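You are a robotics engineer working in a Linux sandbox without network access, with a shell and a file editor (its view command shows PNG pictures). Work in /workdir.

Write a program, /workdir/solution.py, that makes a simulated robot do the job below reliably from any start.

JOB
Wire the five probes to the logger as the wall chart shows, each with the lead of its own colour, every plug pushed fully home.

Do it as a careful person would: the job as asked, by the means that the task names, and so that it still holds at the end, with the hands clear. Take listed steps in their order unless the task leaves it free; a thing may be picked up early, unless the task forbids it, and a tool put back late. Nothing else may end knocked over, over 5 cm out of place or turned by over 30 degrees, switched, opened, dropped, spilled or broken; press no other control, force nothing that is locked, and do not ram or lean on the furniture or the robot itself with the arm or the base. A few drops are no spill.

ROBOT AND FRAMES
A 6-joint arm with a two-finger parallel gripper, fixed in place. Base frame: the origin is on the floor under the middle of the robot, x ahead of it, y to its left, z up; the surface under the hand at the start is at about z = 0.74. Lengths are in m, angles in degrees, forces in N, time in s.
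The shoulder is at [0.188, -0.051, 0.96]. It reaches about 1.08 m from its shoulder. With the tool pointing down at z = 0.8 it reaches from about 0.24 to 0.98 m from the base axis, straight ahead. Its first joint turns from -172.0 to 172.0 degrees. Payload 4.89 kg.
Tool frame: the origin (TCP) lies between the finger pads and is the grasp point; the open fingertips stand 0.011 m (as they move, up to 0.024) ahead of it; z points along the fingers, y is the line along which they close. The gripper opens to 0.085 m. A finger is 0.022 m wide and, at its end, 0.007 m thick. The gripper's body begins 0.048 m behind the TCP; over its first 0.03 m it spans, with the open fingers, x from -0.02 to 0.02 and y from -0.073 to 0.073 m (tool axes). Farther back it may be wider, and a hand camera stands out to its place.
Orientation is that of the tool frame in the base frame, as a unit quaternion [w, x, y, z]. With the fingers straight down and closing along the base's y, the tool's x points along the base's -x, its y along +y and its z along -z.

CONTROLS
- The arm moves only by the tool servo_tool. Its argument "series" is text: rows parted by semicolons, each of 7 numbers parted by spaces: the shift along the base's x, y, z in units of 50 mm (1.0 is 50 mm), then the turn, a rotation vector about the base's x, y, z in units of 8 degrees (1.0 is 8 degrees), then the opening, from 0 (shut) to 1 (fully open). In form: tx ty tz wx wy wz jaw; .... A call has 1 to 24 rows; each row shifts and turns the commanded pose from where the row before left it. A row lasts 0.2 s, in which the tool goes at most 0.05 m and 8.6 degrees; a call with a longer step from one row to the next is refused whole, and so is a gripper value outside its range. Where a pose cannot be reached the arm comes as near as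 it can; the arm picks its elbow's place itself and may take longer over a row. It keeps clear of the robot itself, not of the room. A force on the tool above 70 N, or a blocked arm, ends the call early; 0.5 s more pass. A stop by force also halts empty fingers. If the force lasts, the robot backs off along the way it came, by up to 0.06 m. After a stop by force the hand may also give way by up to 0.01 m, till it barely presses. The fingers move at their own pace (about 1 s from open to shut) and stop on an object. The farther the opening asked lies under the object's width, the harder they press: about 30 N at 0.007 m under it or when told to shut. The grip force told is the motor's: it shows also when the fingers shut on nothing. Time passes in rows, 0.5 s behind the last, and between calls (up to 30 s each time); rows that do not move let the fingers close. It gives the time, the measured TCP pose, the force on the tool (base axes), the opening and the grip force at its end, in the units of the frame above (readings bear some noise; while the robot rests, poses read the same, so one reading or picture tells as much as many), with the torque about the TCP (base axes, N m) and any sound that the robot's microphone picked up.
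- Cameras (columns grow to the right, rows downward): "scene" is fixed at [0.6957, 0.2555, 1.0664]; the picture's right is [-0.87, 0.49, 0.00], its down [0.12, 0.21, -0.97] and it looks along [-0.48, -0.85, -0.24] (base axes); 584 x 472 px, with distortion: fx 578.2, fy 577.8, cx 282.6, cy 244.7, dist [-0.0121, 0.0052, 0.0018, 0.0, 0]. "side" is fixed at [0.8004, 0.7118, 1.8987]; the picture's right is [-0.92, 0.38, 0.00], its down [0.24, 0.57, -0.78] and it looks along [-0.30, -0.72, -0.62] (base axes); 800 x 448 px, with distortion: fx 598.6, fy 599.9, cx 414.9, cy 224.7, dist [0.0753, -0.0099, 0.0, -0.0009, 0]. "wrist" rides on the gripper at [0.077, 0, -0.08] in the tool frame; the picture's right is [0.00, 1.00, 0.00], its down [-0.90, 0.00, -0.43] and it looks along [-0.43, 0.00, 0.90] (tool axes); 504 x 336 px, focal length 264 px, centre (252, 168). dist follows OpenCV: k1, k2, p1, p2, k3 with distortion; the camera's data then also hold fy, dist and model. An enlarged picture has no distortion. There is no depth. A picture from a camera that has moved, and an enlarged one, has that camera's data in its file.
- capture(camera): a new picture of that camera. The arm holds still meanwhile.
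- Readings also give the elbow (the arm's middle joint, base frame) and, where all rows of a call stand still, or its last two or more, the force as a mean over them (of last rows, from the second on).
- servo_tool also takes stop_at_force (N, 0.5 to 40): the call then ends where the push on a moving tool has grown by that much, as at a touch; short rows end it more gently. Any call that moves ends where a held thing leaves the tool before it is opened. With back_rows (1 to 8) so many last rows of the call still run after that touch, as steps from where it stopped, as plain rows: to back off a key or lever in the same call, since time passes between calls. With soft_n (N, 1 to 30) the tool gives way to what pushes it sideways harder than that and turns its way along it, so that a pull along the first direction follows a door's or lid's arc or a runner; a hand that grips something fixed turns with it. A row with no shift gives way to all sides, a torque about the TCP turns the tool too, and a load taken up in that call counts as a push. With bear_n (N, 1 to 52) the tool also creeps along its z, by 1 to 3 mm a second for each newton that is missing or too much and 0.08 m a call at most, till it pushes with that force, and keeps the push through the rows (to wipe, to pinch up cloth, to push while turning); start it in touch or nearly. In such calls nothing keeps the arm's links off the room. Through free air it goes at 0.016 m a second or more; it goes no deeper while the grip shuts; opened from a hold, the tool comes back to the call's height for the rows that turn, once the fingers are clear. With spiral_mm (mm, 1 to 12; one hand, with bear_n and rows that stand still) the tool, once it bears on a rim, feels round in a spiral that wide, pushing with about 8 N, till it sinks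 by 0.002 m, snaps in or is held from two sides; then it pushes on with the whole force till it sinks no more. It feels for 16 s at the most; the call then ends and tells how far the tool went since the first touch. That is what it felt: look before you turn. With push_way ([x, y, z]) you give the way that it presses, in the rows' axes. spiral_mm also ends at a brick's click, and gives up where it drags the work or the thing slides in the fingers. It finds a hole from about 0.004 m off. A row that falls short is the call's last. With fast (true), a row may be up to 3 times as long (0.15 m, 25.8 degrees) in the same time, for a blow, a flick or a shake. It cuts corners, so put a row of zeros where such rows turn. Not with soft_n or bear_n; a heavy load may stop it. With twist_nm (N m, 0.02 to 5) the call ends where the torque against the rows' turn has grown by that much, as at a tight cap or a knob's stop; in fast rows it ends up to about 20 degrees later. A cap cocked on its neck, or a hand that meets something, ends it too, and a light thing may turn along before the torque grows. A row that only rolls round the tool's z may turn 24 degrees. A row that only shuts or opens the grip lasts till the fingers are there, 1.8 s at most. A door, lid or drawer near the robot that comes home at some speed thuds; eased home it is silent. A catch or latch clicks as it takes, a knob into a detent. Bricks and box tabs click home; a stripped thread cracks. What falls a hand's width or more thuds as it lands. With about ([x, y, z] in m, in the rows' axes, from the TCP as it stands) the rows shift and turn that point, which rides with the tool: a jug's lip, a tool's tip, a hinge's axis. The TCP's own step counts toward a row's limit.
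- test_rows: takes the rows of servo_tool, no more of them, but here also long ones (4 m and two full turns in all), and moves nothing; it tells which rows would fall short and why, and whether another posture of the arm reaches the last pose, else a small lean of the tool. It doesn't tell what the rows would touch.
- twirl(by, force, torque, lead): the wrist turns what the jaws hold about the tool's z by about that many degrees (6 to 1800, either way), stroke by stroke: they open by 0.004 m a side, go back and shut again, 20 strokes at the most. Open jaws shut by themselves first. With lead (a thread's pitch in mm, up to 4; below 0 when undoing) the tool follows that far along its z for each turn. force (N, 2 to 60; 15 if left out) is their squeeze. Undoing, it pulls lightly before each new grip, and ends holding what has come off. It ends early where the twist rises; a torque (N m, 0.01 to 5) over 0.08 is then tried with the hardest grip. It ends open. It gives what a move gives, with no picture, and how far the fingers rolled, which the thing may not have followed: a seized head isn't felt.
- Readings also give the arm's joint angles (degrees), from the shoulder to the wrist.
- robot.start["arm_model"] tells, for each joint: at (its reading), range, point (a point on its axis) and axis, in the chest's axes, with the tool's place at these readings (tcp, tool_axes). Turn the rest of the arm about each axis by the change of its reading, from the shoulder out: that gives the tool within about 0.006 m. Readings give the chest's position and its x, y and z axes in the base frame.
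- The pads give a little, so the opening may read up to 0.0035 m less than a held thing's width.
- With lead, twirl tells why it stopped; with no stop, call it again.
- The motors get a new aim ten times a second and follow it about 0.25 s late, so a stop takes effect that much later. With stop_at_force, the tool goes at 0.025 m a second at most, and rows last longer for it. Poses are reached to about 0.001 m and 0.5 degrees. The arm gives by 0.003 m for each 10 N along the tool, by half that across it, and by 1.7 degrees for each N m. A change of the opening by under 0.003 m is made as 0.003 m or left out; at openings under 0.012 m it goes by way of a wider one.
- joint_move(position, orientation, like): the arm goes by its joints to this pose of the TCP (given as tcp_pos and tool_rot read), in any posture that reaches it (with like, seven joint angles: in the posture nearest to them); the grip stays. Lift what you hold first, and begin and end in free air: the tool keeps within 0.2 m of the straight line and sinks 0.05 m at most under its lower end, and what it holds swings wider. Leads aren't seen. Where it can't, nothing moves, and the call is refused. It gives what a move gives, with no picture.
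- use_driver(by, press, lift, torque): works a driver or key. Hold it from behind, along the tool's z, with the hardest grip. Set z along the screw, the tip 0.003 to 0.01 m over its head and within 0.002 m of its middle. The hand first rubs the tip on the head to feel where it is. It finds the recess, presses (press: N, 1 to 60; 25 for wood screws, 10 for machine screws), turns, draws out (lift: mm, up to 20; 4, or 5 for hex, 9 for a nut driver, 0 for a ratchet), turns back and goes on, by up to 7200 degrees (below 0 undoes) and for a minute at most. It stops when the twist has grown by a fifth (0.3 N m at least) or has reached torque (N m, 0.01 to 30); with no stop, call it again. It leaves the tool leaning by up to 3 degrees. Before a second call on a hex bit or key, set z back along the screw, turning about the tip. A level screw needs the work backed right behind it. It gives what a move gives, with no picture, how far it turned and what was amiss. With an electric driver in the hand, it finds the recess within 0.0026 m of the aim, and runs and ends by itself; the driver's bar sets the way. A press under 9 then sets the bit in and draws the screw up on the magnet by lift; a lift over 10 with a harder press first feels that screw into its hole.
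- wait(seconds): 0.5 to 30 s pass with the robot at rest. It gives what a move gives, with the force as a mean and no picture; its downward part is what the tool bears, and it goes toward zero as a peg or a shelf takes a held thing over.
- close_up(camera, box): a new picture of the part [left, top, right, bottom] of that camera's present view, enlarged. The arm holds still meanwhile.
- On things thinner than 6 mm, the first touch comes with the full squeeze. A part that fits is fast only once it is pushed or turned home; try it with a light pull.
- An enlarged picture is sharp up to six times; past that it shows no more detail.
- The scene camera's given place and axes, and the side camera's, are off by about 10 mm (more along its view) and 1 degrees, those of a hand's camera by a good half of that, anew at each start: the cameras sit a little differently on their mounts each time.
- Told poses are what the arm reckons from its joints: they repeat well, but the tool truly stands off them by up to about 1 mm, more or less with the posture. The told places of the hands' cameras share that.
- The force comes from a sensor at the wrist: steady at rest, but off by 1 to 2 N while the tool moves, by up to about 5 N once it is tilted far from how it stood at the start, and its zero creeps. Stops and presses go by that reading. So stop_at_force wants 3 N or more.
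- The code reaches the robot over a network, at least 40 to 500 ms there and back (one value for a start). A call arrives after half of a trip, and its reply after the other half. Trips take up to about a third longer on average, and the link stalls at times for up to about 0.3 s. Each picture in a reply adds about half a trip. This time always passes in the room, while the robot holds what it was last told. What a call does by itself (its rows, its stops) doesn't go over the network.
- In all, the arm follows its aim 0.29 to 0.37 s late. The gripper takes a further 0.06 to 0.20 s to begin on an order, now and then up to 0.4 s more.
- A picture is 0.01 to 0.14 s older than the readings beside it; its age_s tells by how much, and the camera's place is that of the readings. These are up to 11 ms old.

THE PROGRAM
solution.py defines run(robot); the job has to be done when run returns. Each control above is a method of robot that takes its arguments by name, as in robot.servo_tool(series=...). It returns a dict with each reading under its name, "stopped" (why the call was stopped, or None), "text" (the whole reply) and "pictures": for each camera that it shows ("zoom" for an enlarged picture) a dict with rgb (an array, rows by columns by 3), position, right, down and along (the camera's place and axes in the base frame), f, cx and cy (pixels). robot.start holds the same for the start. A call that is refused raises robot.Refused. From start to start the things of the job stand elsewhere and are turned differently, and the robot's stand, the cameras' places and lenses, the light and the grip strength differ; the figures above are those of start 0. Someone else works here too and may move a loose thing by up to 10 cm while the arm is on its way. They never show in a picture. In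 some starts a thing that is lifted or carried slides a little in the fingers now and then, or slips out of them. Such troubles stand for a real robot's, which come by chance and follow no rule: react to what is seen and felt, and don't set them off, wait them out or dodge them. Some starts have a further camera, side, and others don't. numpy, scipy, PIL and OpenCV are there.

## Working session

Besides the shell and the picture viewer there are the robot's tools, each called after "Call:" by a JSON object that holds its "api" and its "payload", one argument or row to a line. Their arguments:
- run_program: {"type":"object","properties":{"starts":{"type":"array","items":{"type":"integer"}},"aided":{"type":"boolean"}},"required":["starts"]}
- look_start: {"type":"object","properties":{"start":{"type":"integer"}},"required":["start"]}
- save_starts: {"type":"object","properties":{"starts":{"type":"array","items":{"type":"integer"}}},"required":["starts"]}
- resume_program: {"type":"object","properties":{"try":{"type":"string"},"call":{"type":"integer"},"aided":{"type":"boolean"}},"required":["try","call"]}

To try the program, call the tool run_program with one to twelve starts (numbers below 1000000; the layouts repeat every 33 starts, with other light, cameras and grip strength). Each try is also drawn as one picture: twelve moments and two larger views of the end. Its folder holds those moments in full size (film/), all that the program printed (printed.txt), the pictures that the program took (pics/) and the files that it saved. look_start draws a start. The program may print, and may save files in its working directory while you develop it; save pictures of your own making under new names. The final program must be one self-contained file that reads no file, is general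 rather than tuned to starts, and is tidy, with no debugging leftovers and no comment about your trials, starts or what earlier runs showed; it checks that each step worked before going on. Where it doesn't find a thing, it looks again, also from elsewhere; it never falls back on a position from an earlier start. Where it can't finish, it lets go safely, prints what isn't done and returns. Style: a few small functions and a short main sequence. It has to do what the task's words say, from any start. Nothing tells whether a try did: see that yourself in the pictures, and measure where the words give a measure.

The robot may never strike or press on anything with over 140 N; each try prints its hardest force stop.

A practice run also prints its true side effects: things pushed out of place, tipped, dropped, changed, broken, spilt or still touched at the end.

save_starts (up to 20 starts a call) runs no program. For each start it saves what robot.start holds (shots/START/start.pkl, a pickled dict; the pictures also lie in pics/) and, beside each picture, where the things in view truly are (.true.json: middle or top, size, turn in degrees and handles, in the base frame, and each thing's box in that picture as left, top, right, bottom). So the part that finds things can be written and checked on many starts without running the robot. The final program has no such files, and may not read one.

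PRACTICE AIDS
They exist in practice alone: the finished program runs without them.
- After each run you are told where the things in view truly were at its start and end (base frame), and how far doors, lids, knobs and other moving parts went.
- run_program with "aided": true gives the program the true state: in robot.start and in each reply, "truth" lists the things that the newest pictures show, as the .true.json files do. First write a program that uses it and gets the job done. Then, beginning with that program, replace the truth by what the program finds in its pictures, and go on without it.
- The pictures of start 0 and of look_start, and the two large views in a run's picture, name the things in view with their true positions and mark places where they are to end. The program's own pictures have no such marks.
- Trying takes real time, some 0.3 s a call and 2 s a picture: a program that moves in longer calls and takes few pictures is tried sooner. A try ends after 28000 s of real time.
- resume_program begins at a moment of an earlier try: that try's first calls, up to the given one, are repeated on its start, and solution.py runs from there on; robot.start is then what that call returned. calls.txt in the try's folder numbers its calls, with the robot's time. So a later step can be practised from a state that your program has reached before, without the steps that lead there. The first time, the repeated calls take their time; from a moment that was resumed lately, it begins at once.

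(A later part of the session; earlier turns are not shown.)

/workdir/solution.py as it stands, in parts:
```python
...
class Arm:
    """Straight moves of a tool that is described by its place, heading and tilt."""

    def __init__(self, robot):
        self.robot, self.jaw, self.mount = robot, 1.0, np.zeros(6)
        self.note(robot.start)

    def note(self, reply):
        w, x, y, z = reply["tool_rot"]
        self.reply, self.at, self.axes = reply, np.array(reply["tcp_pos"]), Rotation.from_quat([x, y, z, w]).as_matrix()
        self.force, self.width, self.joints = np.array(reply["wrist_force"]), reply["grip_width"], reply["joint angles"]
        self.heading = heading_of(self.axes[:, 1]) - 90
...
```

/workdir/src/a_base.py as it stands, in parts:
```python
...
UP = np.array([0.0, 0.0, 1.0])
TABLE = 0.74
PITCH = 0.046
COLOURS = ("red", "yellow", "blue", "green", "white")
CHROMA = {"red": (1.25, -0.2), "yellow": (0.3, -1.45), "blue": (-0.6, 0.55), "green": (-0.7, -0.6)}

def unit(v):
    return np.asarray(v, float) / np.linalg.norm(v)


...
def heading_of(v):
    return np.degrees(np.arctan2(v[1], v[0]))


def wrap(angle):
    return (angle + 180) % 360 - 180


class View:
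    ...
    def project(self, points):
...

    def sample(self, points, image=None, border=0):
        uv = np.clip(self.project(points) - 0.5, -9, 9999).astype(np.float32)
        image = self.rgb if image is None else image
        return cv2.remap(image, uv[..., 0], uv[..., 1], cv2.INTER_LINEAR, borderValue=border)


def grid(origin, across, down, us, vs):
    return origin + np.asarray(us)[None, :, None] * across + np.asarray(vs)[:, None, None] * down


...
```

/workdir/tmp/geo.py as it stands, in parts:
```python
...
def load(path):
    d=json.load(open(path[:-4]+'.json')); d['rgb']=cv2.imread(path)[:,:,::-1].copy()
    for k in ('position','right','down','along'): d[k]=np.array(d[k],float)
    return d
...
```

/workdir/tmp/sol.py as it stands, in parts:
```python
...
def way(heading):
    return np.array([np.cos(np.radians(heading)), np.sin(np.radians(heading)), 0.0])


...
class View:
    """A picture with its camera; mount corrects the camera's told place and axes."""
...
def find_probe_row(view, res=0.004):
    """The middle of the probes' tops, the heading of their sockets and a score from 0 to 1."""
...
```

View /workdir/tmp/a.png

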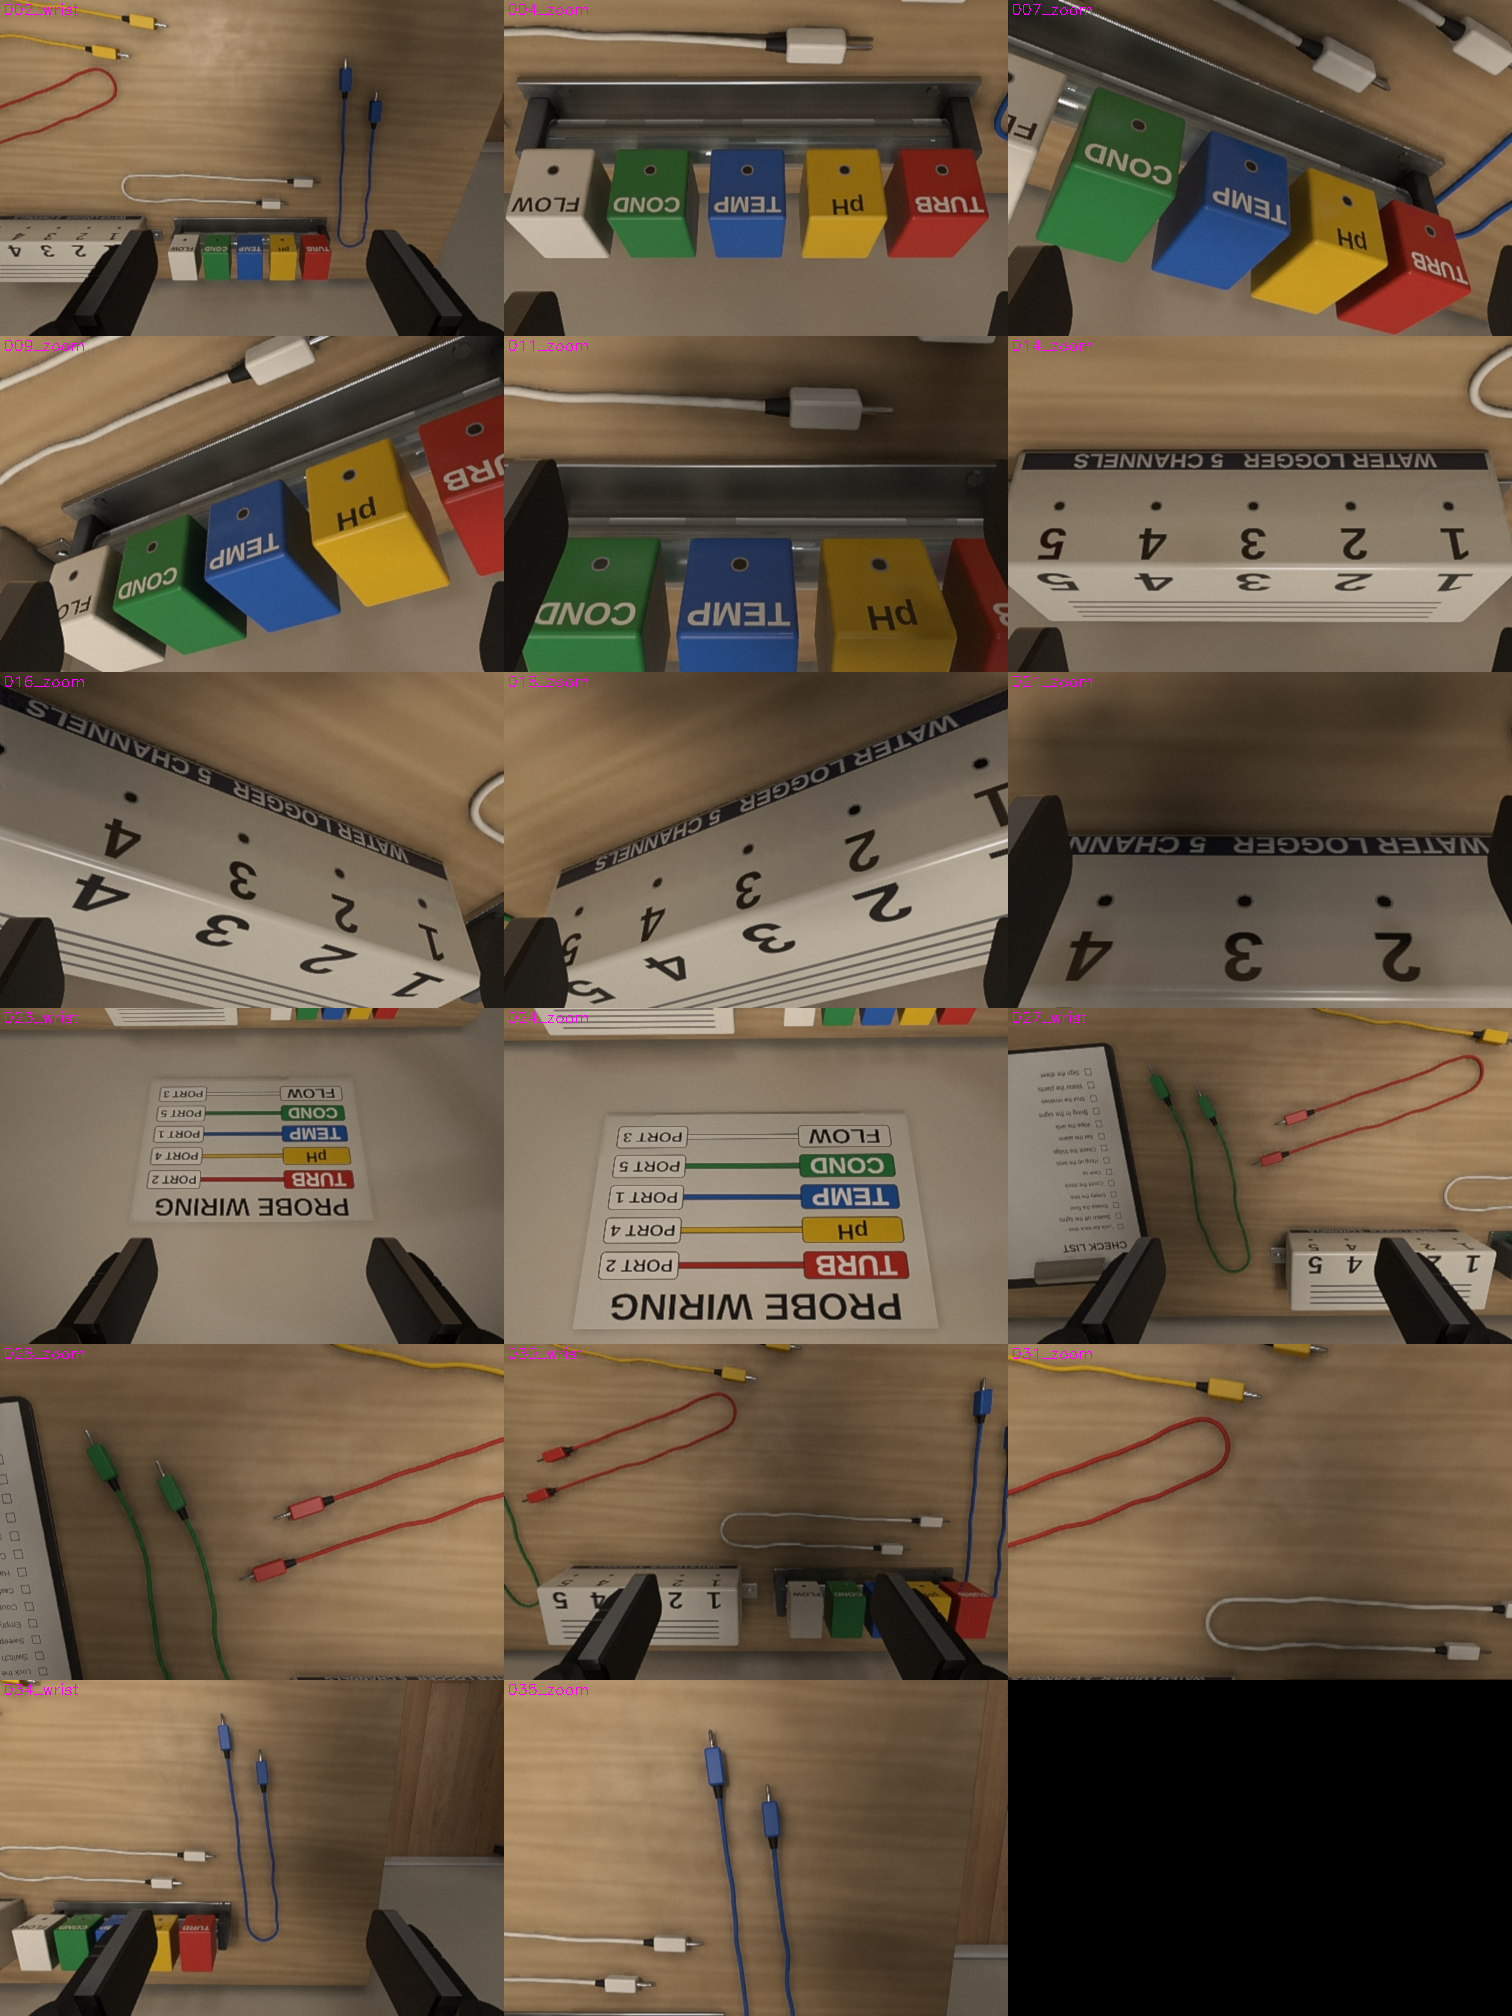

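View /workdir/tmp/b.png

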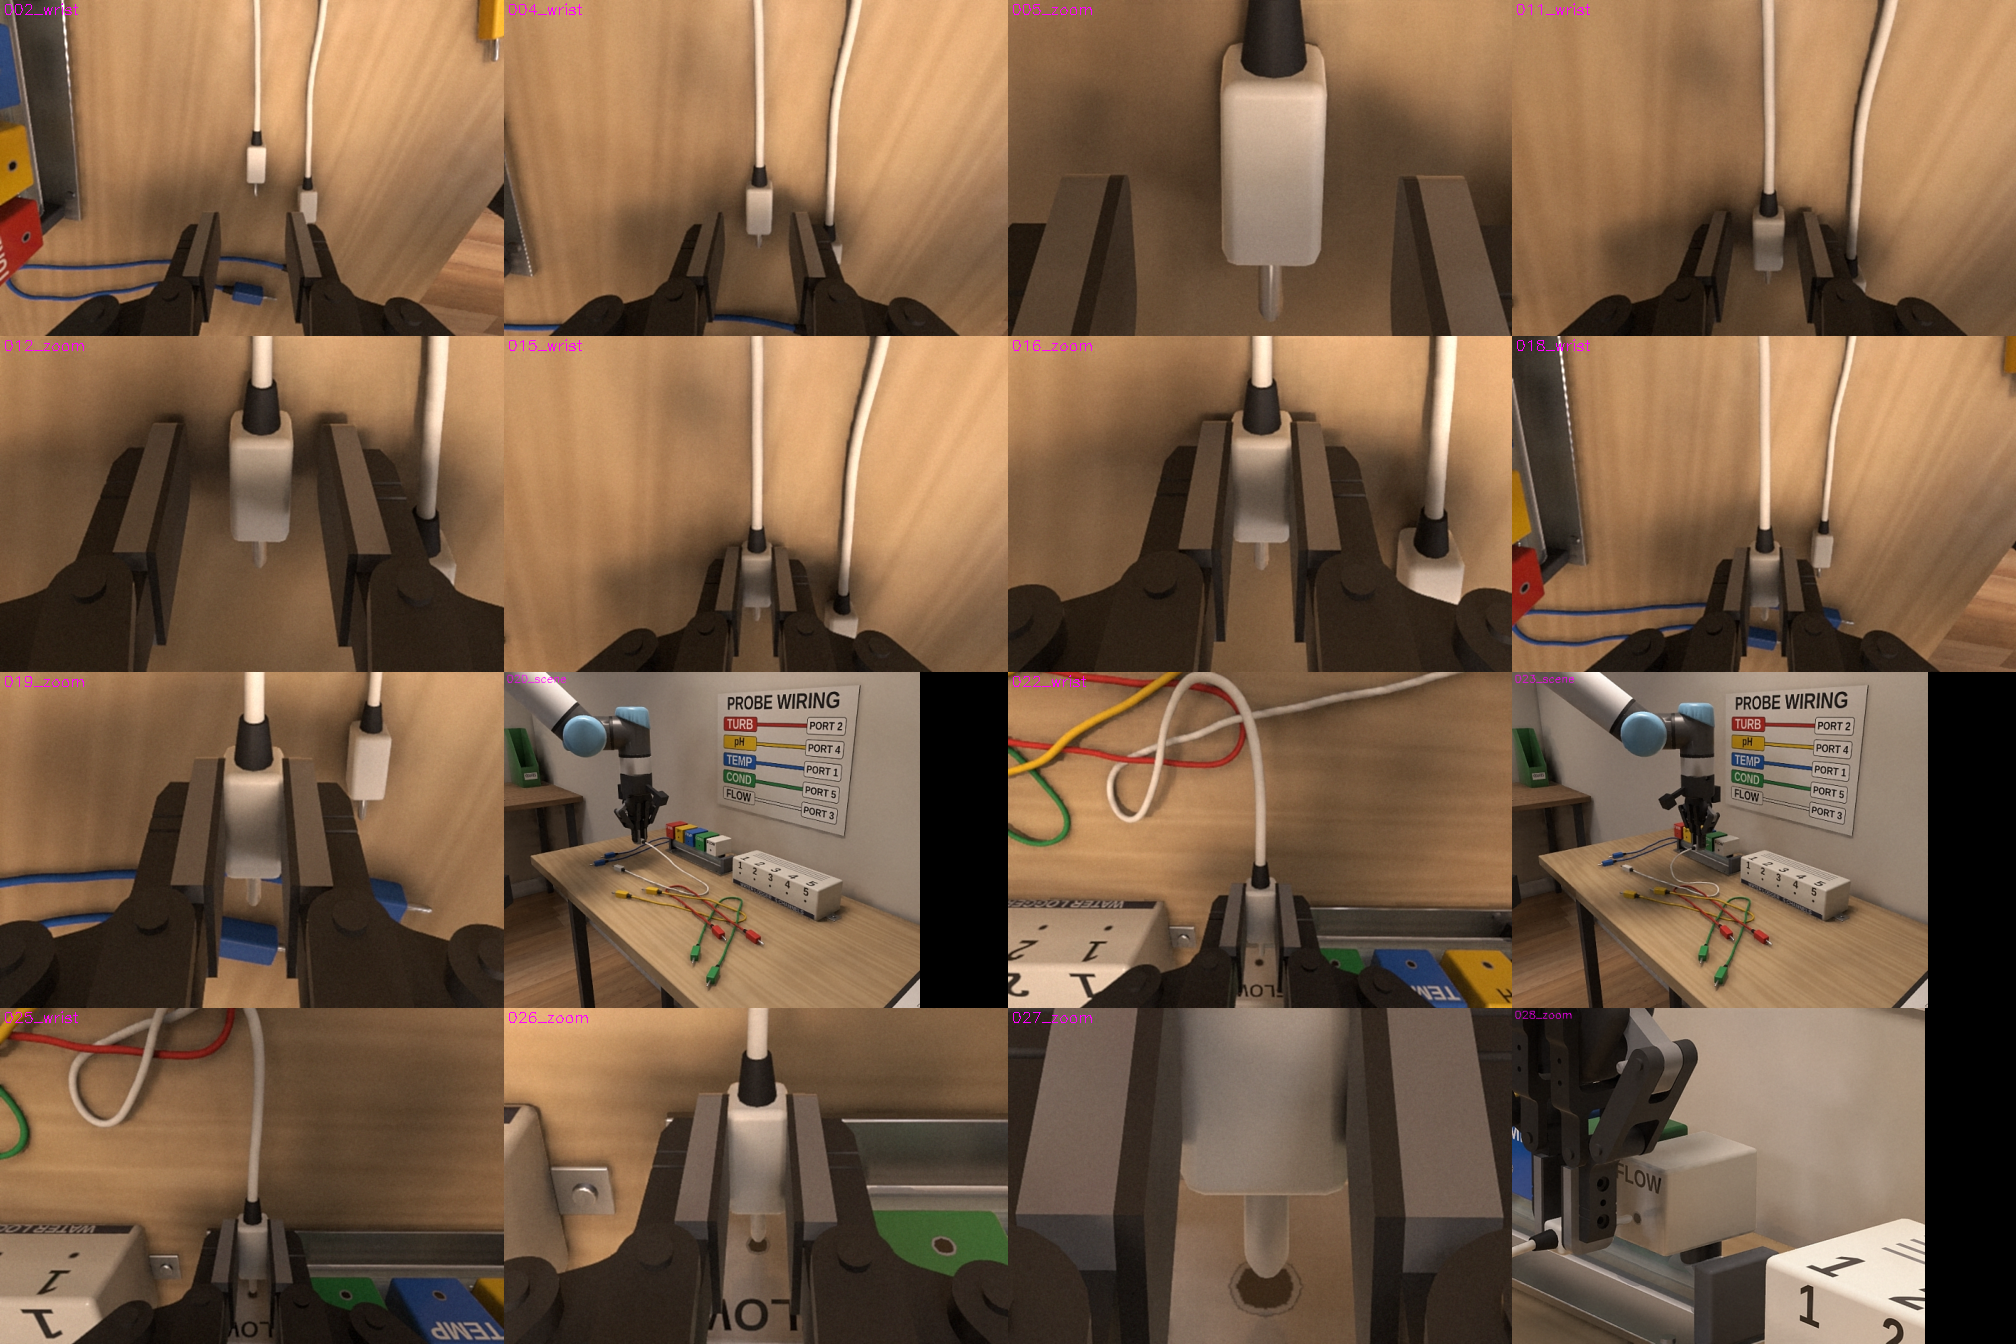

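```bash
cd /workdir && cat tmp/t7.py; python3 - <<'E'
import json,glob
for s in (0,7,13):
    for f in sorted(glob.glob(f'shots/{s}/pics/*scene.true.json')):
        d=json.load(open(f)); 
        print(s, type(d), (d if isinstance(d,list) else d.get('things',d))[:3] if s==0 else '')
        L=d if isinstance(d,list) else d.get('things',d)
        print([x['name'] for x in L])
E
python3 -c "
import pickle; s=pickle.load(open('/workdir/shots/30/start.pkl','rb')); print(s.keys()); print(s['arm_model']); print(s['joint angles'])"; cat runs/009_start7/printed.txt | cut -c1-200 | head -30
```

```text
import sys,pickle,json; sys.path.insert(0,'tmp')
from sol import *
np.set_printoptions(precision=2,suppress=True,linewidth=220)
im=np.full((620,1300,3),255,np.uint8)
col={'red':(0,0,255),'yellow':(0,200,230),'blue':(255,0,0),'green':(0,160,0),'white':(120,120,120)}
for i in range(33):
    s=pickle.load(open(f'shots/{i}/start.pkl','rb'))
    tr={(x['name'],tuple(x['centre'])):x for c in s['pictures'] for x in json.load(open(f'shots/{i}/pics/000_{c}.true.json'))['things']}
    rs=[find_probe_row(View(s['pictures'][c])) for c in ('scene','side')]
    m=np.mean([r[0] for r in rs if r[2]>.9],0); h=0 if i==7 else -45
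    n=way(h); t=way(h-90); P=m-n*.025
    out=[]
    for (name,c),x in tr.items():
        if 'plug' not in name: continue
        v=np.array(c)-[.06,0,0]; r=np.hypot(*v[:2]); j1=heading_of(v)-np.degrees(np.arcsin(.127/r))
        if j1<-108 or r<.36: out.append(f'{name[:-5]} J1={j1:.0f} r={r:.2f}')
        d=np.array(c)-P; cv2.circle(im,(int(400+d@t*1000),int(170-d@n*1000)),4,col[name[:-5]],-1)
    print(i,round(P@n,2),round(P@t,2),sum('plug' in k[0] for k in tr),out)
for k in range(5):
    for o in (0,290): cv2.circle(im,(400+o+46*(k-2),170),6,(0,0,0))
for x in range(0,1300,100): cv2.line(im,(x,0),(x,620),(220,220,220))
for y in range(70,620,100): cv2.line(im,(0,y),(1300,y),(220,220,220))
cv2.imwrite('tmp/a.png',im)
0 <class 'dict'> [{'name': 'red lead', 'centre': [0.206, -0.447, 0.744], 'corners': [[0.175, -0.587, 0.746], [0.175, -0.587, 0.746], [0.252, -0.349, 0.742], [0.227, -0.338, 0.742]], 'top_z': 0.748, 'box': [309, 277, 377, 338]}, {'name': 'red plug', 'centre': [0.167, -0.609, 0.746], 'size': [0.013, 0.013, 0.052], 'yaw': 84.0, 'tilt': 90, 'foot_top_z': [0.74, 0.753], 'box': [303, 269, 313, 280]}, {'name': 'red plug', 'centre': [0.145, -0.553, 0.747], 'size': [0.013, 0.013, 0.052], 'yaw': 70.0, 'tilt': 88, 'foot_top_z': [0.74, 0.754], 'box': [330, 275, 341, 286]}]
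['red lead', 'red plug', 'red plug', 'yellow lead', 'yellow plug', 'yellow plug', 'blue lead', 'blue plug', 'blue plug', 'green lead', 'green plug', 'green plug', 'white lead', 'white plug', 'white plug', 'clipboard']
7 <class 'dict'> 
['red lead', 'red plug', 'red plug', 'yellow lead', 'yellow plug', 'yellow plug', 'blue lead', 'blue plug', 'blue plug', 'green lead', 'green plug', 'green plug', 'white lead', 'white plug', 'white plug']
13 <class 'dict'> 
['red lead', 'red plug', 'red plug', 'yellow lead', 'yellow plug', 'yellow plug', 'blue lead', 'blue plug', 'blue plug', 'green lead', 'green plug', 'green plug', 'white lead', 'white plug', 'white plug']
dict_keys(['stopped', 'text', 'time_s', 'tcp_pos', 'tool_rot', 'wrist_force', 'moment', 'grip_width', 'gripper_force', 'joint angles', 'elbow', 'chest position', 'chest axes', 'pictures', 'arm_model'])
{'at': [80.0, -88.84, 0.0, 79.11, -9.7, 90.0, 80.02], 'range': [[-170.0, 170.0], [-95.0, 112.0], [0.0, 0.0], [2.0, 164.0], [-66.0, 273.0], [-170.0, 170.0], [-175.0, 175.0]], 'point': [[0.06, 0.0, 0.0], [-0.0759, 0.024, 0.0], [-0.0759, 0.024, 0.0], [-0.0207, -0.4172, 0.0086], [-0.0322, -0.4825, 0.395], [-0.1573, -0.4604, 0.395], [-0.1399, -0.3619, 0.295]], 'axis': [[0.0, 0.0, 1.0], [-0.9848, 0.1737, 0.0], [0.0, 0.0, 0.0], [-0.9848, 0.1737, 0.0], [0.9848, -0.1737, 0.0], [-0.1737, -0.9848, -0.0005], [0.0001, 0.0005, -1.0]], 'slides': [False, False, False, False, False, False, False], 'tcp': [-0.1399, -0.3618, 0.153], 'tool_axes': [[-1.0, 0.0003, -0.0001], [0.0003, 1.0, 0.0005], [0.0001, 0.0005, -1.0]]}
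[80.0, -88.8, 0.0, 79.1, -9.7, 90.0, 80.0]
over 2.7 2 [ 0.416  -0.1364  1.0243] 0.0 0.0 [-41.5, -16.7, 0.0, 121.6, 104.9, 90.0, -41.5] None None
[ 0.62  -0.136  0.825] 0 0.91991377
view 4.7 5 [ 0.4777 -0.1363  0.9081] 0.1 34.9 [-51.6, -5.9, 0.0, 149.5, 167.1, 63.4, -46.1] None None
view 6.6 6 [ 0.5343 -0.1705  0.8916] 29.8 20.0 [-44.9, 7.2, 0.0, 126.8, 139.3, 70.7, -73.8] None None
view 9.1 9 [ 0.5338 -0.1011  0.8929] -29.9 20.1 [-27.7, 4.6, 0.0, 134.8, 159.6, 90.7, 2.0] None None
view 11.0 11 [ 0.525  -0.1358  0.8557] 0.1 -0.1 [-32.4, 12.1, 0.0, 122.9, 134.8, 89.9, -32.5] None None
view 13.7 13 [ 0.4775 -0.4262  0.881 ] -0.2 35.0 [-72.0, 19.7, 0.0, 120.9, 153.2, 57.1, -68.1] None None
view 15.6 16 [ 0.5345 -0.4609  0.8644] 30.1 20.1 [-63.3, 30.4, 0.0, 95.9, 124.8, 70.0, -93.6] None None
view 18.3 18 [ 0.5344 -0.3912  0.8662] -30.3 20.0 [-55.4, 22.1, 0.0, 116.0, 156.4, 81.8, -23.9] None None
view 20.4 19 [ 0.5246 -0.4262  0.8285] 0.3 -0.1 [-54.8, 30.9, 0.0, 99.5, 130.2, 89.9, -55.2] None None
chart 23.9 22 [ 0.3948 -0.2807  1.2499] -0.3 45.2 [-84.2, -26.7, 0.0, 106.4, 86.1, 45.1, -81.3] None None
scan 27.1 25 [ 0.4955 -0.5862  0.9999] -0.2 -12.3 [-60.5, 38.2, 0.0, 58.6, 90.3, 100.5, -59.7] None None
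scan 29.8 28 [ 0.494  -0.2866  1.0001] -0.2 -12.0 [-44.3, 10.3, 0.0, 98.5, 100.4, 98.6, -43.4] None None
scan 32.7 31 [0.495  0.0143 0.9999] 0.4 -11.6 [-14.3, -0.4, 0.0, 109.6, 97.9, 93.0, -14.3] None None
```

```bash
cd /workdir && cat runs/009_start7/pics/024_zoom.json; echo; python3 - <<'E'
import pickle,sys,numpy as np
sys.path.insert(0,'tmp')
from sol import *
for i in range(33):
    s=pickle.load(open(f'shots/{i}/start.pkl','rb'))
    rs=[find_probe_row(View(s['pictures'][c])) for c in ('scene','side')]
    m=np.mean([r[0] for r in rs if r[2]>.9],0); h=0 if i==7 else -45
    n=way(h); t=way(h-90); P=m-n*.025; d=np.array(s['tcp_pos'])-P
    print(i,'t,n,z',round(d@t,2),round(d@n,2),round(s['tcp_pos'][2],2),'J1',s['joint angles'][0],'base t,n',round(-P@t,2),round(-P@n,2))
E
```

```text
{"position": [0.2838, -0.28, 1.2512], "right": [0.0041, 1.0, -0.0017], "down": [0.3299, 0.0002, 0.9441], "along": [0.9441, -0.0045, -0.3299], "f": 395.3, "cx": 252.0, "cy": 252.0, "age_s": 0.031}
0 t,n,z 0.61 -0.13 1.04 J1 -111.8 base t,n -0.0 -0.6
1 t,n,z -0.32 -0.25 1.06 J1 -40.6 base t,n -0.11 -0.76
2 t,n,z 0.35 -0.41 1.01 J1 -113.5 base t,n 0.0 -0.75
3 t,n,z 0.01 -0.16 1.01 J1 -59.8 base t,n 0.05 -0.75
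4 t,n,z 0.54 -0.28 1.11 J1 -120.4 base t,n -0.14 -0.65
5 t,n,z 0.3 -0.3 1.08 J1 -113.9 base t,n -0.13 -0.67
6 t,n,z 0.61 -0.19 1.07 J1 -109.7 base t,n 0.02 -0.68
7 t,n,z 0.27 -0.24 1.0 J1 -71.7 base t,n -0.14 -0.58
8 t,n,z 0.16 -0.22 1.08 J1 -100.4 base t,n -0.11 -0.65
9 t,n,z -0.0 0.06 1.1 J1 -68.2 base t,n -0.07 -0.57
10 t,n,z -0.21 -0.09 1.02 J1 -47.9 base t,n -0.06 -0.64
11 t,n,z 0.15 -0.28 1.02 J1 -89.9 base t,n -0.04 -0.74
12 t,n,z -0.16 -0.3 1.01 J1 -63.3 base t,n -0.1 -0.73
13 t,n,z 0.08 -0.22 1.04 J1 -87.6 base t,n -0.1 -0.7
14 t,n,z 0.4 -0.38 1.05 J1 -114.7 base t,n -0.03 -0.74
15 t,n,z 0.19 -0.36 1.11 J1 -106.5 base t,n -0.1 -0.73
16 t,n,z 0.65 -0.27 0.98 J1 -118.9 base t,n -0.02 -0.65
17 t,n,z 0.33 -0.24 1.04 J1 -113.8 base t,n -0.08 -0.6
18 t,n,z -0.22 -0.1 1.11 J1 -45.9 base t,n -0.06 -0.58
19 t,n,z 0.4 -0.31 1.04 J1 -113.5 base t,n 0.06 -0.65
20 t,n,z 0.12 -0.11 1.05 J1 -82.8 base t,n -0.08 -0.69
21 t,n,z 0.15 -0.18 1.01 J1 -91.2 base t,n 0.0 -0.59
22 t,n,z 0.27 -0.26 1.01 J1 -99.3 base t,n 0.0 -0.69
23 t,n,z 0.21 -0.1 1.06 J1 -92.9 base t,n -0.1 -0.64
24 t,n,z 0.41 -0.3 1.05 J1 -110.8 base t,n 0.01 -0.68
25 t,n,z -0.07 -0.09 1.11 J1 -59.6 base t,n -0.0 -0.58
26 t,n,z 0.25 -0.26 1.06 J1 -101.2 base t,n -0.04 -0.69
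27 t,n,z 0.21 -0.31 1.07 J1 -89.9 base t,n 0.04 -0.75
28 t,n,z -0.15 -0.29 1.02 J1 -42.0 base t,n 0.05 -0.69
29 t,n,z 0.69 -0.22 1.11 J1 -120.4 base t,n 0.0 -0.59
30 t,n,z 0.31 -0.47 1.11 J1 80.0 base t,n -0.04 -0.63
31 t,n,z 0.29 -0.27 1.02 J1 -107.0 base t,n -0.02 -0.65
32 t,n,z 0.17 -0.34 1.05 J1 -109.6 base t,n -0.15 -0.7
```

```bash
cd /workdir && python3 - <<'E'
import re
s=open('src/c_arm.py').read()
s=s.replace('''    """Straight moves of a tool that is described by its place, heading and tilt."""

''','''    """Straight moves of a tool that is described by its place, heading and tilt."""

''')
open('src/c_arm.py','w').write(s)
E
cat > src/c_arm.py <<'E'


def attitude(heading, tilt=0.0):
    """Tool axes with the camera looking along heading; tilt swings the fingers forward from straight down."""
    return Rotation.from_euler("ZY", [heading, 180 - tilt], degrees=True).as_matrix()


class Arm:
    """Straight moves of a tool that is described by its place, heading and tilt."""

    def __init__(self, robot):
        self.robot, self.jaw, self.mount = robot, 1.0, np.zeros(6)
        self.model, self.chest = robot.start["arm_model"], np.array(robot.start["chest position"])
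        self.hub = self.chest + self.model["point"][0]
        self.note(robot.start)

    def note(self, reply):
        w, x, y, z = reply["tool_rot"]
        self.reply, self.at, self.axes = reply, np.array(reply["tcp_pos"]), Rotation.from_quat([x, y, z, w]).as_matrix()
        self.force, self.width, self.joints = np.array(reply["wrist_force"]), reply["grip_width"], reply["joint angles"]
        self.heading = heading_of(self.axes[:, 1]) - 90
        self.tilt = np.degrees(np.arctan2(self.axes[:, 2] @ way(self.heading), -self.axes[2, 2]))
        return reply

    def series(self, steps):
        return "; ".join(" ".join(f"{v:.4f}" for v in (*np.divide(shift, 0.05), *np.degrees(turn) / 8, self.jaw))
                         for shift, turn in steps)

    def rows(self, steps, **options):
        """Runs (shift, turn) steps; returns why they were stopped, if they were."""
        for i in range(0, len(steps), 24):
            if self.note(self.robot.servo_tool(series=self.series(steps[i:i + 24]), **options))["stopped"]:
                break
        return self.reply["stopped"]

    def base_angle(self, at):
        """The first joint's angle with the tool pointing down at that place."""
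        v = at - self.hub
        return heading_of(v) - np.degrees(np.arcsin(min(1, WRIST_OFFSET / np.hypot(*v[:2]))))

    def steps(self, to, heading, tilt, step=0.04, spin=7.5):
        """The steps to a pose, turning the way round that the last joint allows."""
        turn = wrap(heading - self.heading)
        roll = self.joints[-1] + wrap(self.base_angle(to) - self.base_angle(self.at)) - turn
        turn += 360 * round(roll / 360)
        count = int(np.ceil(max(np.linalg.norm(to - self.at) / step, np.hypot(turn, tilt - self.tilt) / spin, 1)))
        poses = [attitude(self.heading + turn * k / count, self.tilt + (tilt - self.tilt) * k / count) for k in range(1, count + 1)]
        return [((to - self.at) / count, Rotation.from_matrix(b @ a.T).as_rotvec()) for a, b in zip([self.axes] + poses, poses)]

    def move(self, to, heading=None, tilt=None, step=0.04, **options):
        heading, tilt = self.heading if heading is None else heading, self.tilt if tilt is None else tilt
        return self.rows(self.steps(to, heading, tilt, step), **options)

    def look(self, box=None):
        if box is None:
            return View(self.robot.capture(camera="wrist")["pictures"]["wrist"], self.mount)
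        return View(self.robot.close_up(camera="wrist", box=box)["pictures"]["zoom"], self.mount)

    def aim(self, target, heading, tilt, distance, below=0.0):
        """Puts the camera so that it sees target from that distance, `below` degrees under its picture's middle."""
        sight = np.radians(tilt + CAMERA_TILT + below)
        eye = target - distance * (np.sin(sight) * way(heading) - np.cos(sight) * UP)
        return self.move(eye - attitude(heading, tilt) @ CAMERA, heading, tilt)

    def pose_of(self, joints):
        at, axes = np.array(self.model["tcp"]), Rotation.from_matrix(np.transpose(self.model["tool_axes"]))
        for angle, zero, point, axis in reversed(list(zip(joints, *(self.model[k] for k in ("at", "point", "axis"))))):
            turn = Rotation.from_rotvec(np.radians(angle - zero) * np.array(axis))
            at, axes = point + turn.apply(at - point), turn * axes
        return self.chest + at, axes

    def unfold(self):
        """Brings an arm that reaches backward over its shoulder to the front, passing high over the mast."""
        if (self.at - self.hub) @ way(self.joints[0]) > 0:
            return
        self.jaw = 0.0
        self.move(self.at + 0.05 * UP)
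        _, lift, _, elbow, pitch, _, _ = self.joints
        route = [(145, lift, elbow, pitch, 80), (145, -55, 60, 5, 80), (145, -45, 25, 100, 80), (145, -22, 25, 122, 80),
                 (145, 0, 25, 145, 80), (-65, 0, 25, 145, -20), (-65, -10, 105, 95, -20)]
        for base, lift, elbow, pitch, roll in route:
            start, goal = np.array(self.joints), np.array([base, lift, 0, elbow, pitch, 90, roll])
            for joints in np.linspace(start, goal, int(np.abs(goal - start).max() / 22) + 2)[1:]:
                at, axes = self.pose_of(joints)
                self.note(self.robot.joint_move(position=at.tolist(), orientation=np.roll(axes.as_quat(), 1).tolist(), like=joints.tolist()))
                dbg('hop', self.reply['time_s'], self.joints, self.at, self.reply['stopped'])
                if self.reply["stopped"]:
                    raise Failure("the arm could not be unfolded")
        self.jaw = 1.0
E
python3 - <<'E'
s=open('/workdir/src/a_base.py').read()
s=s.replace('''COLOURS =''','''PROBE_HOLE, PORT_HOLE = 0.061, 0.034
WRIST_OFFSET = 0.127
CAMERA, CAMERA_TILT = np.array([0.077, 0, -0.08]), 25.5
COLOURS =''')
s=s.replace('''def unit(v):''','''class Failure(Exception):
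    """A step could not be done."""


def unit(v):''')
s=s.replace('''    def sample(self''','''    def meet(self, pixels, point, normal):
        """Where the rays through these pixels meet a plane."""
        xy = (pixels - self.centre) / self.focal
        rays = np.concatenate([xy, np.ones_like(xy[..., :1])], -1) @ self.axes.T
        return self.eye + rays * ((point - self.eye) @ normal / (rays @ normal))[..., None]

    def sample(self''')
open('/workdir/src/a_base.py','w').write(s)
E
cat > src/d_survey.py <<'E'


def find_probes(arm):
    """The rough middle of the probes' sockets and the heading into them, confirmed by the wrist camera."""
    guesses = sorted((find_probe_row(View(p)) for p in arm.robot.start["pictures"].values()), key=lambda g: -g[2])
    sweep = [(arm.hub * [1, 1, 0] + 0.62 * way(h) + UP * (TABLE + 0.085), h) for h in (-45, -75, -15, 15, 45)]
    for middle, heading in [g[:2] for g in guesses if g[2] > 0.45] + sweep:
        ahead = way(heading)
        arm.move(arm.at + ahead * np.clip((middle - arm.at) @ ahead - 0.2, 0, 0.15))
        arm.aim(middle, heading, 12, 0.36)
        middle, heading, score = find_probe_row(arm.look())
        dbg('probes', middle, heading, score)
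        if score > 0.7:
            return middle * [1, 1, 0] - 0.025 * way(heading) + UP * (TABLE + PROBE_HOLE), wrap(heading)
    raise Failure("the probes were not found")


def dark_discs(view, middle, right, wide, high, res=0.0002):
    """Pixels of the things that look like a socket's hole on an upright face, best first."""
    face = grid(middle, right, -UP, np.arange(-wide, wide, res), np.arange(-high, high, res))
    half = round(0.0044 / res)
    disc = (np.hypot(*np.mgrid[-half:half + 1, -half:half + 1]) * res > 0.0022).astype(np.float32)
    match = cv2.matchTemplate(view.sample(face).max(2).astype(np.float32), disc, cv2.TM_CCOEFF_NORMED)
    peaks = np.argwhere(((match == ndimage.maximum_filter(match, half)) & (match > 0.75))[1:-1, 1:-1]) + 1
    found = []
    for row, col in sorted(peaks, key=lambda p: -match[tuple(p)]):
        down, across = (0.5 * (a - c) / (a - 2 * b + c - 1e-9) for a, b, c in (match[row - 1:row + 2, col], match[row, col - 1:col + 2]))
        found.append(view.project(face[row + half, col + half] + res * (across * right - down * UP)))
    return np.reshape(found, (-1, 2))


def socket_row(middle, heading):
    return middle + np.arange(-2, 3)[:, None] * PITCH * way(heading - 90)


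def match_row(view, guess, heading):
    """The middle and heading of the row of five holes near guess, or None."""
    spots = view.meet(dark_discs(view, guess, way(heading - 90), 0.19, 0.035, 0.0004), guess, UP)
    best, most = None, 3.0
    for a, b in itertools.permutations(spots, 2):
        gaps, across = round(np.linalg.norm(b - a) / PITCH), heading_of(b - a) + 90
        if gaps in (3, 4) and abs(wrap(across - heading)) < 8:
            for first in range(5 - gaps):
                middle = (a + b) / 2 + (2 - first - gaps / 2) * PITCH * way(across - 90)
                misses = np.linalg.norm(socket_row(middle, across)[:, None] - spots, axis=2).min(1)
                count = np.clip(1.5 - misses / 0.004, 0, 1).sum() - 3 * np.linalg.norm(middle - guess)
                if count > most:
                    best, most = (middle, across), count
    return best


def survey_row(arm, guesses, heading):
    """Finds a row of sockets near one of the guesses and takes pictures of it from several sides."""
    for guess in guesses:
        arm.aim(guess, heading, 30, 0.26)
        first = arm.look([84, 56, 420, 280])
        row = match_row(first, guess, heading)
        dbg('row', guess, row)
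        if row:
            pictures = [first.picture]
            for turn, tilt, distance, below in ((30, 20, 0.22, 5), (0, 0, 0.2, 22), (-30, 20, 0.22, 5)):
                arm.aim(row[0], row[1] + turn, tilt, distance, below)
                top = round(84 + 264 * np.tan(np.radians(below)) * 0.75)
                pictures.append(arm.look([126, top, 378, top + 168]).picture)
            return np.append(*row), pictures
    raise Failure("a row of sockets was not found")


def adjust(rows, pictures):
    """Fits both rows of sockets and the wrist camera's mount to the holes in all the pictures."""
    def holes(x, k):
        return socket_row(x[4 * k:4 * k + 3], x[4 * k + 3])

    def errors(x):
        views = {(k, i): View(p, x[8:]) for k in (0, 1) for i, p in enumerate(pictures[k])}
        misses = [(views[k, i].project(holes(x, k)[j]) - pixel) * 0.22 / views[k, i].f for k, i, j, pixel in seen]
        return np.append(np.array(misses) / 0.0002, x[8:] / ([0.006] * 3 + [0.01] * 3))

    x = np.concatenate([*rows, np.zeros(6)])
    for window in (0.016, 0.009, 0.007):
        seen = [(k, i, j, pixel) for k in (0, 1) for i, p in enumerate(pictures[k]) for j, hole in enumerate(holes(x, k))
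                for pixel in dark_discs(View(p, x[8:]), hole, way(x[4 * k + 3] - 90), window, window)[:1]]
        fit = least_squares(errors, x, loss="soft_l1", x_scale="jac")
        x = fit.x
        dbg('adjust', len(seen), x, np.std(fit.fun[:-6]) * .2, np.abs(fit.fun[:-6]).max() * .2)
    good = np.sum(np.abs(fit.fun[:-6]).reshape(-1, 2).max(1) < 3)
    return holes(x, 0), holes(x, 1), x[8:], good


def survey(arm):
    """The bench's frame and its ten sockets; calibrates the wrist camera on the way."""
    for _ in range(3):
        middle, heading = find_probes(arm)
        probes, probe_pictures = survey_row(arm, [middle], heading)
        level = probes[:3] + UP * (PORT_HOLE - PROBE_HOLE)
        ports, port_pictures = survey_row(arm, [level + t * way(probes[3] - 90) for t in (0.29, 0.38, -0.29)], probes[3])
        probes, ports, mount, good = adjust([probes, ports], [probe_pictures, port_pictures])
        if good >= 22:
            arm.mount = mount
            return Bench(probes, ports)
    raise Failure("the sockets could not be measured")


class Bench:
    """Places by how far they lie right of the middle probe, behind the sockets' faces and above the table."""

    def __init__(self, probes, ports):
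        self.probes, self.ports = probes, ports
        self.heading = heading_of(probes[4] - probes[0] + ports[4] - ports[0]) + 90
        self.origin = probes[2] * [1, 1, 0] + TABLE * UP
        self.right, self.ahead = way(self.heading - 90), way(self.heading)
        self.axes = np.array([self.right, self.ahead, UP])

    def place(self, *local):
        return self.origin + np.array(local) @ self.axes

    def local(self, point):
        return (point - self.origin) @ self.axes.T
E
cat > dev_dbg.py <<'E'


np.set_printoptions(precision=4, suppress=True, linewidth=220)
def dbg(*a):
    with open('dbg.txt', 'a') as f:
        print(*a, file=f)
E
cat > tmp/main_survey.py <<'E'


def run(robot):
    import pickle
    arm = Arm(robot)
    arm.unfold()
    b = survey(arm)
    print(b.local(b.ports[2]), b.heading, arm.mount)
    pickle.dump(dict(probes=b.probes, ports=b.ports, mount=arm.mount), open('bench.pkl', 'wb'))
    def sh(tag, goal):
        dbg(tag, arm.reply['time_s'], b.local(arm.at), round(arm.heading, 1), round(arm.tilt, 1), arm.joints, arm.reply['stopped'], 'SHORT' if 'out of reach' in arm.reply['text'] else '')
    arm.aim(b.place(0.145, 0.14, 0.29), b.heading - 15, 40, 0.42); sh('chart', 0)
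    arm.look([84, 0, 420, 224])
    for t in (-0.17, 0.13, 0.43):
        arm.move(b.place(t, -0.11, 0.30), b.heading, -12); sh('scan', 0)
        arm.look()
E
cat src/*.py dev_dbg.py tmp/main_survey.py > solution.py; python3 -c "import solution"
```

```text
(no output)
```

Call:
{"api": "run_program", "payload": {
  "starts": [30,21,2,18],
  "aided": true
}}

```text
start 30: the program crashed; ended at 17 s after 12 calls; force stops 1, the hardest at 97 N; side effects: none; picture: runs/012_start30/film.png
truly, at the start (base frame, m): red lead middle [0.171, -0.546, 0.743]; red plug middle [0.043, -0.655, 0.746], turned 169.0 degrees; red plug middle [0.056, -0.587, 0.746], turned 35.0 degrees; yellow lead middle [0.178, -0.574, 0.744]; yellow plug middle [0.185, -0.413, 0.746], turned 120.0 degrees; yellow plug middle [0.195, -0.452, 0.747], turned -89.0 degrees; blue lead middle [0.56, -0.252, 0.743]; blue plug middle [0.419, -0.163, 0.746], turned 142.0 degrees; blue plug middle [0.479, -0.16, 0.746], turned 114.0 degrees; green lead middle [0.016, -0.798, 0.743]; green plug middle [-0.118, -0.699, 0.746], turned 154.0 degrees; green plug middle [-0.057, -0.7, 0.746], turned 119.0 degrees; white lead middle [0.331, -0.533, 0.743]; white plug middle [0.397, -0.391, 0.746], turned 97.0 degrees; white plug middle [0.424, -0.445, 0.746], turned 52.0 degrees
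truly, at the end (base frame, m): red lead middle [0.171, -0.546, 0.743]; red plug middle [0.043, -0.655, 0.746], turned 169.0 degrees; red plug middle [0.056, -0.587, 0.746], turned 35.0 degrees; yellow lead middle [0.178, -0.574, 0.744]; yellow plug middle [0.185, -0.413, 0.746], turned 120.0 degrees; yellow plug middle [0.195, -0.452, 0.747], turned -89.0 degrees; blue lead middle [0.56, -0.252, 0.743]; blue plug middle [0.419, -0.163, 0.746], turned 142.0 degrees; blue plug middle [0.479, -0.16, 0.746], turned 114.0 degrees; green lead middle [0.016, -0.798, 0.743]; green plug middle [-0.118, -0.699, 0.746], turned 154.0 degrees; green plug middle [-0.057, -0.7, 0.746], turned 119.0 degrees; white lead middle [0.331, -0.533, 0.743]; white plug middle [0.397, -0.391, 0.746], turned 97.0 degrees; white plug middle [0.424, -0.445, 0.746], turned 52.0 degrees
Traceback (most recent call last):
  File "solution.py", line 337, in run
    arm.unfold()
    ~~~~~~~~~~^^
  File "solution.py", line 206, in unfold
    raise Failure("the arm could not be unfolded")
<run_path>.Failure: the arm could not be unfolded

start 21: the program ran to its end; ended at 36 s after 27 calls; force stops 0; side effects: none; picture: runs/012_start21/film.png
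truly, at the start (base frame, m): red lead middle [0.169, -0.51, 0.743]; red plug middle [0.111, -0.666, 0.746], turned -126.0 degrees; red plug middle [0.095, -0.608, 0.746], turned -112.0 degrees; yellow lead middle [0.279, -0.565, 0.79]; yellow plug middle [0.315, -0.425, 0.747], turned -119.0 degrees; yellow plug middle [0.329, -0.483, 0.746], turned 128.0 degrees; blue lead middle [0.471, -0.241, 0.743]; blue plug middle [0.337, -0.14, 0.746], turned 131.0 degrees; blue plug middle [0.395, -0.157, 0.746], turned 94.0 degrees; green lead middle [-0.016, -0.773, 0.743]; green plug middle [-0.13, -0.651, 0.746], turned 128.0 degrees; green plug middle [-0.077, -0.679, 0.746], turned 69.0 degrees; white lead middle [0.309, -0.407, 0.743]; white plug middle [0.354, -0.301, 0.746], turned 110.0 degrees; white plug middle [0.375, -0.357, 0.746], turned -93.0 degrees
truly, at the end (base frame, m): red lead middle [0.169, -0.51, 0.743]; red plug middle [0.111, -0.666, 0.746], turned -126.0 degrees; red plug middle [0.095, -0.608, 0.746], turned -112.0 degrees; yellow lead middle [0.279, -0.565, 0.79]; yellow plug middle [0.315, -0.425, 0.747], turned -119.0 degrees; yellow plug middle [0.329, -0.483, 0.746], turned 128.0 degrees; blue lead middle [0.471, -0.241, 0.743]; blue plug middle [0.337, -0.14, 0.746], turned 131.0 degrees; blue plug middle [0.395, -0.157, 0.746], turned 94.0 degrees; green lead middle [-0.016, -0.773, 0.743]; green plug middle [-0.13, -0.651, 0.746], turned 128.0 degrees; green plug middle [-0.077, -0.679, 0.746], turned 69.0 degrees; white lead middle [0.309, -0.407, 0.743]; white plug middle [0.354, -0.301, 0.746], turned 110.0 degrees; white plug middle [0.375, -0.357, 0.746], turned -93.0 degrees; clipboard middle [-0.141, -0.877, 0.749],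 turned -131.0 degrees
[ 0.2902 -0.0015  0.034 ] -44.756299947597 [-0.0001 -0.0045 -0.0092 -0.0001 -0.0034 -0.0052]

start 2: the program ran to its end; ended at 33 s after 27 calls; force stops 0; side effects: none; picture: runs/012_start2/film.png
truly, at the start (base frame, m): red lead middle [0.251, -0.574, 0.743]; red plug middle [0.227, -0.74, 0.746], turned -113.0 degrees; red plug middle [0.2, -0.686, 0.746], turned -102.0 degrees; yellow lead middle [0.393, -0.623, 0.768]; yellow plug middle [0.461, -0.486, 0.746], turned -41.0 degrees; yellow plug middle [0.478, -0.544, 0.746], turned -72.0 degrees; blue lead middle [0.746, -0.417, 0.743]; blue plug middle [0.656, -0.329, 0.746], turned -175.0 degrees; blue plug middle [0.716, -0.33, 0.746], turned -176.0 degrees; green lead middle [0.111, -0.839, 0.743]; green plug middle [0.018, -0.699, 0.746], turned 120.0 degrees; green plug middle [0.069, -0.731, 0.746], turned 79.0 degrees; white lead middle [0.378, -0.51, 0.743]; white plug middle [0.43, -0.351, 0.746], turned 82.0 degrees; white plug middle [0.448, -0.409, 0.746], turned 48.0 degrees
truly, at the end (base frame, m): red lead middle [0.251, -0.574, 0.743]; red plug middle [0.227, -0.74, 0.746], turned -113.0 degrees; red plug middle [0.2, -0.686, 0.746], turned -102.0 degrees; yellow lead middle [0.393, -0.623, 0.768]; yellow plug middle [0.461, -0.486, 0.746], turned -41.0 degrees; yellow plug middle [0.478, -0.544, 0.746], turned -72.0 degrees; blue lead middle [0.746, -0.417, 0.743]; blue plug middle [0.656, -0.329, 0.746], turned -175.0 degrees; blue plug middle [0.716, -0.33, 0.746], turned -176.0 degrees; green lead middle [0.111, -0.839, 0.743]; green plug middle [0.018, -0.699, 0.746], turned 120.0 degrees; green plug middle [0.069, -0.731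, 0.746], turned 79.0 degrees; white lead middle [0.378, -0.51, 0.743]; white plug middle [0.43, -0.351, 0.746], turned 82.0 degrees; white plug middle [0.448, -0.409, 0.746], turned 48.0 degrees; clipboard middle [-0.035, -0.983, 0.749], turned -131.0 degrees
[0.29   0.0005 0.0328] -45.08747582708361 [ 0.0011 -0.0067  0.0073 -0.004  -0.0007  0.0003]

start 18: the program ran to its end; ended at 30 s after 27 calls; force stops 0; side effects: none; picture: runs/012_start18/film.png
truly, at the start (base frame, m): red lead middle [0.211, -0.575, 0.743]; red plug middle [0.085, -0.684, 0.746], turned -150.0 degrees; red plug middle [0.118, -0.633, 0.746], turned -179.0 degrees; yellow lead middle [0.04, -0.469, 0.743]; yellow plug middle [0.202, -0.428, 0.746], turned 6.0 degrees; yellow plug middle [0.163, -0.474, 0.746], turned 28.0 degrees; blue lead middle [0.538, -0.197, 0.743]; blue plug middle [0.372, -0.177, 0.746], turned -166.0 degrees; blue plug middle [0.425, -0.148, 0.746], turned -174.0 degrees; green lead middle [0.006, -0.687, 0.743]; green plug middle [-0.125, -0.59, 0.746], turned 155.0 degrees; green plug middle [-0.065, -0.582, 0.746], turned 126.0 degrees; white lead middle [0.224, -0.374, 0.744]; white plug middle [0.328, -0.244, 0.746], turned 107.0 degrees; white plug middle [0.321, -0.304, 0.746], turned 101.0 degrees
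truly, at the end (base frame, m): red lead middle [0.211, -0.575, 0.743]; red plug middle [0.085, -0.684, 0.746], turned -150.0 degrees; red plug middle [0.118, -0.633, 0.746], turned -179.0 degrees; yellow lead middle [0.04, -0.469, 0.743]; yellow plug middle [0.202, -0.428, 0.746], turned 6.0 degrees; yellow plug middle [0.163, -0.474, 0.746], turned 28.0 degrees; blue lead middle [0.538, -0.197, 0.743]; blue plug middle [0.372, -0.177, 0.746], turned -166.0 degrees; blue plug middle [0.425, -0.148, 0.746], turned -174.0 degrees; green lead middle [0.006, -0.687, 0.743]; green plug middle [-0.125, -0.59, 0.746], turned 155.0 degrees; green plug middle [-0.065, -0.582, 0.746], turned 126.0 degrees; white lead middle [0.224, -0.374, 0.744]; white plug middle [0.328, -0.244, 0.746], turned 107.0 degrees; white plug middle [0.321, -0.304, 0.746], turned 101.0 degrees; clipboard middle [-0.177, -0.912, 0.749], turned -131.0 degrees
[0.2897 0.     0.0329] -45.04741667707418 [ 0.0043 -0.0028  0.0047 -0.0035 -0.0014  0.0064]
```

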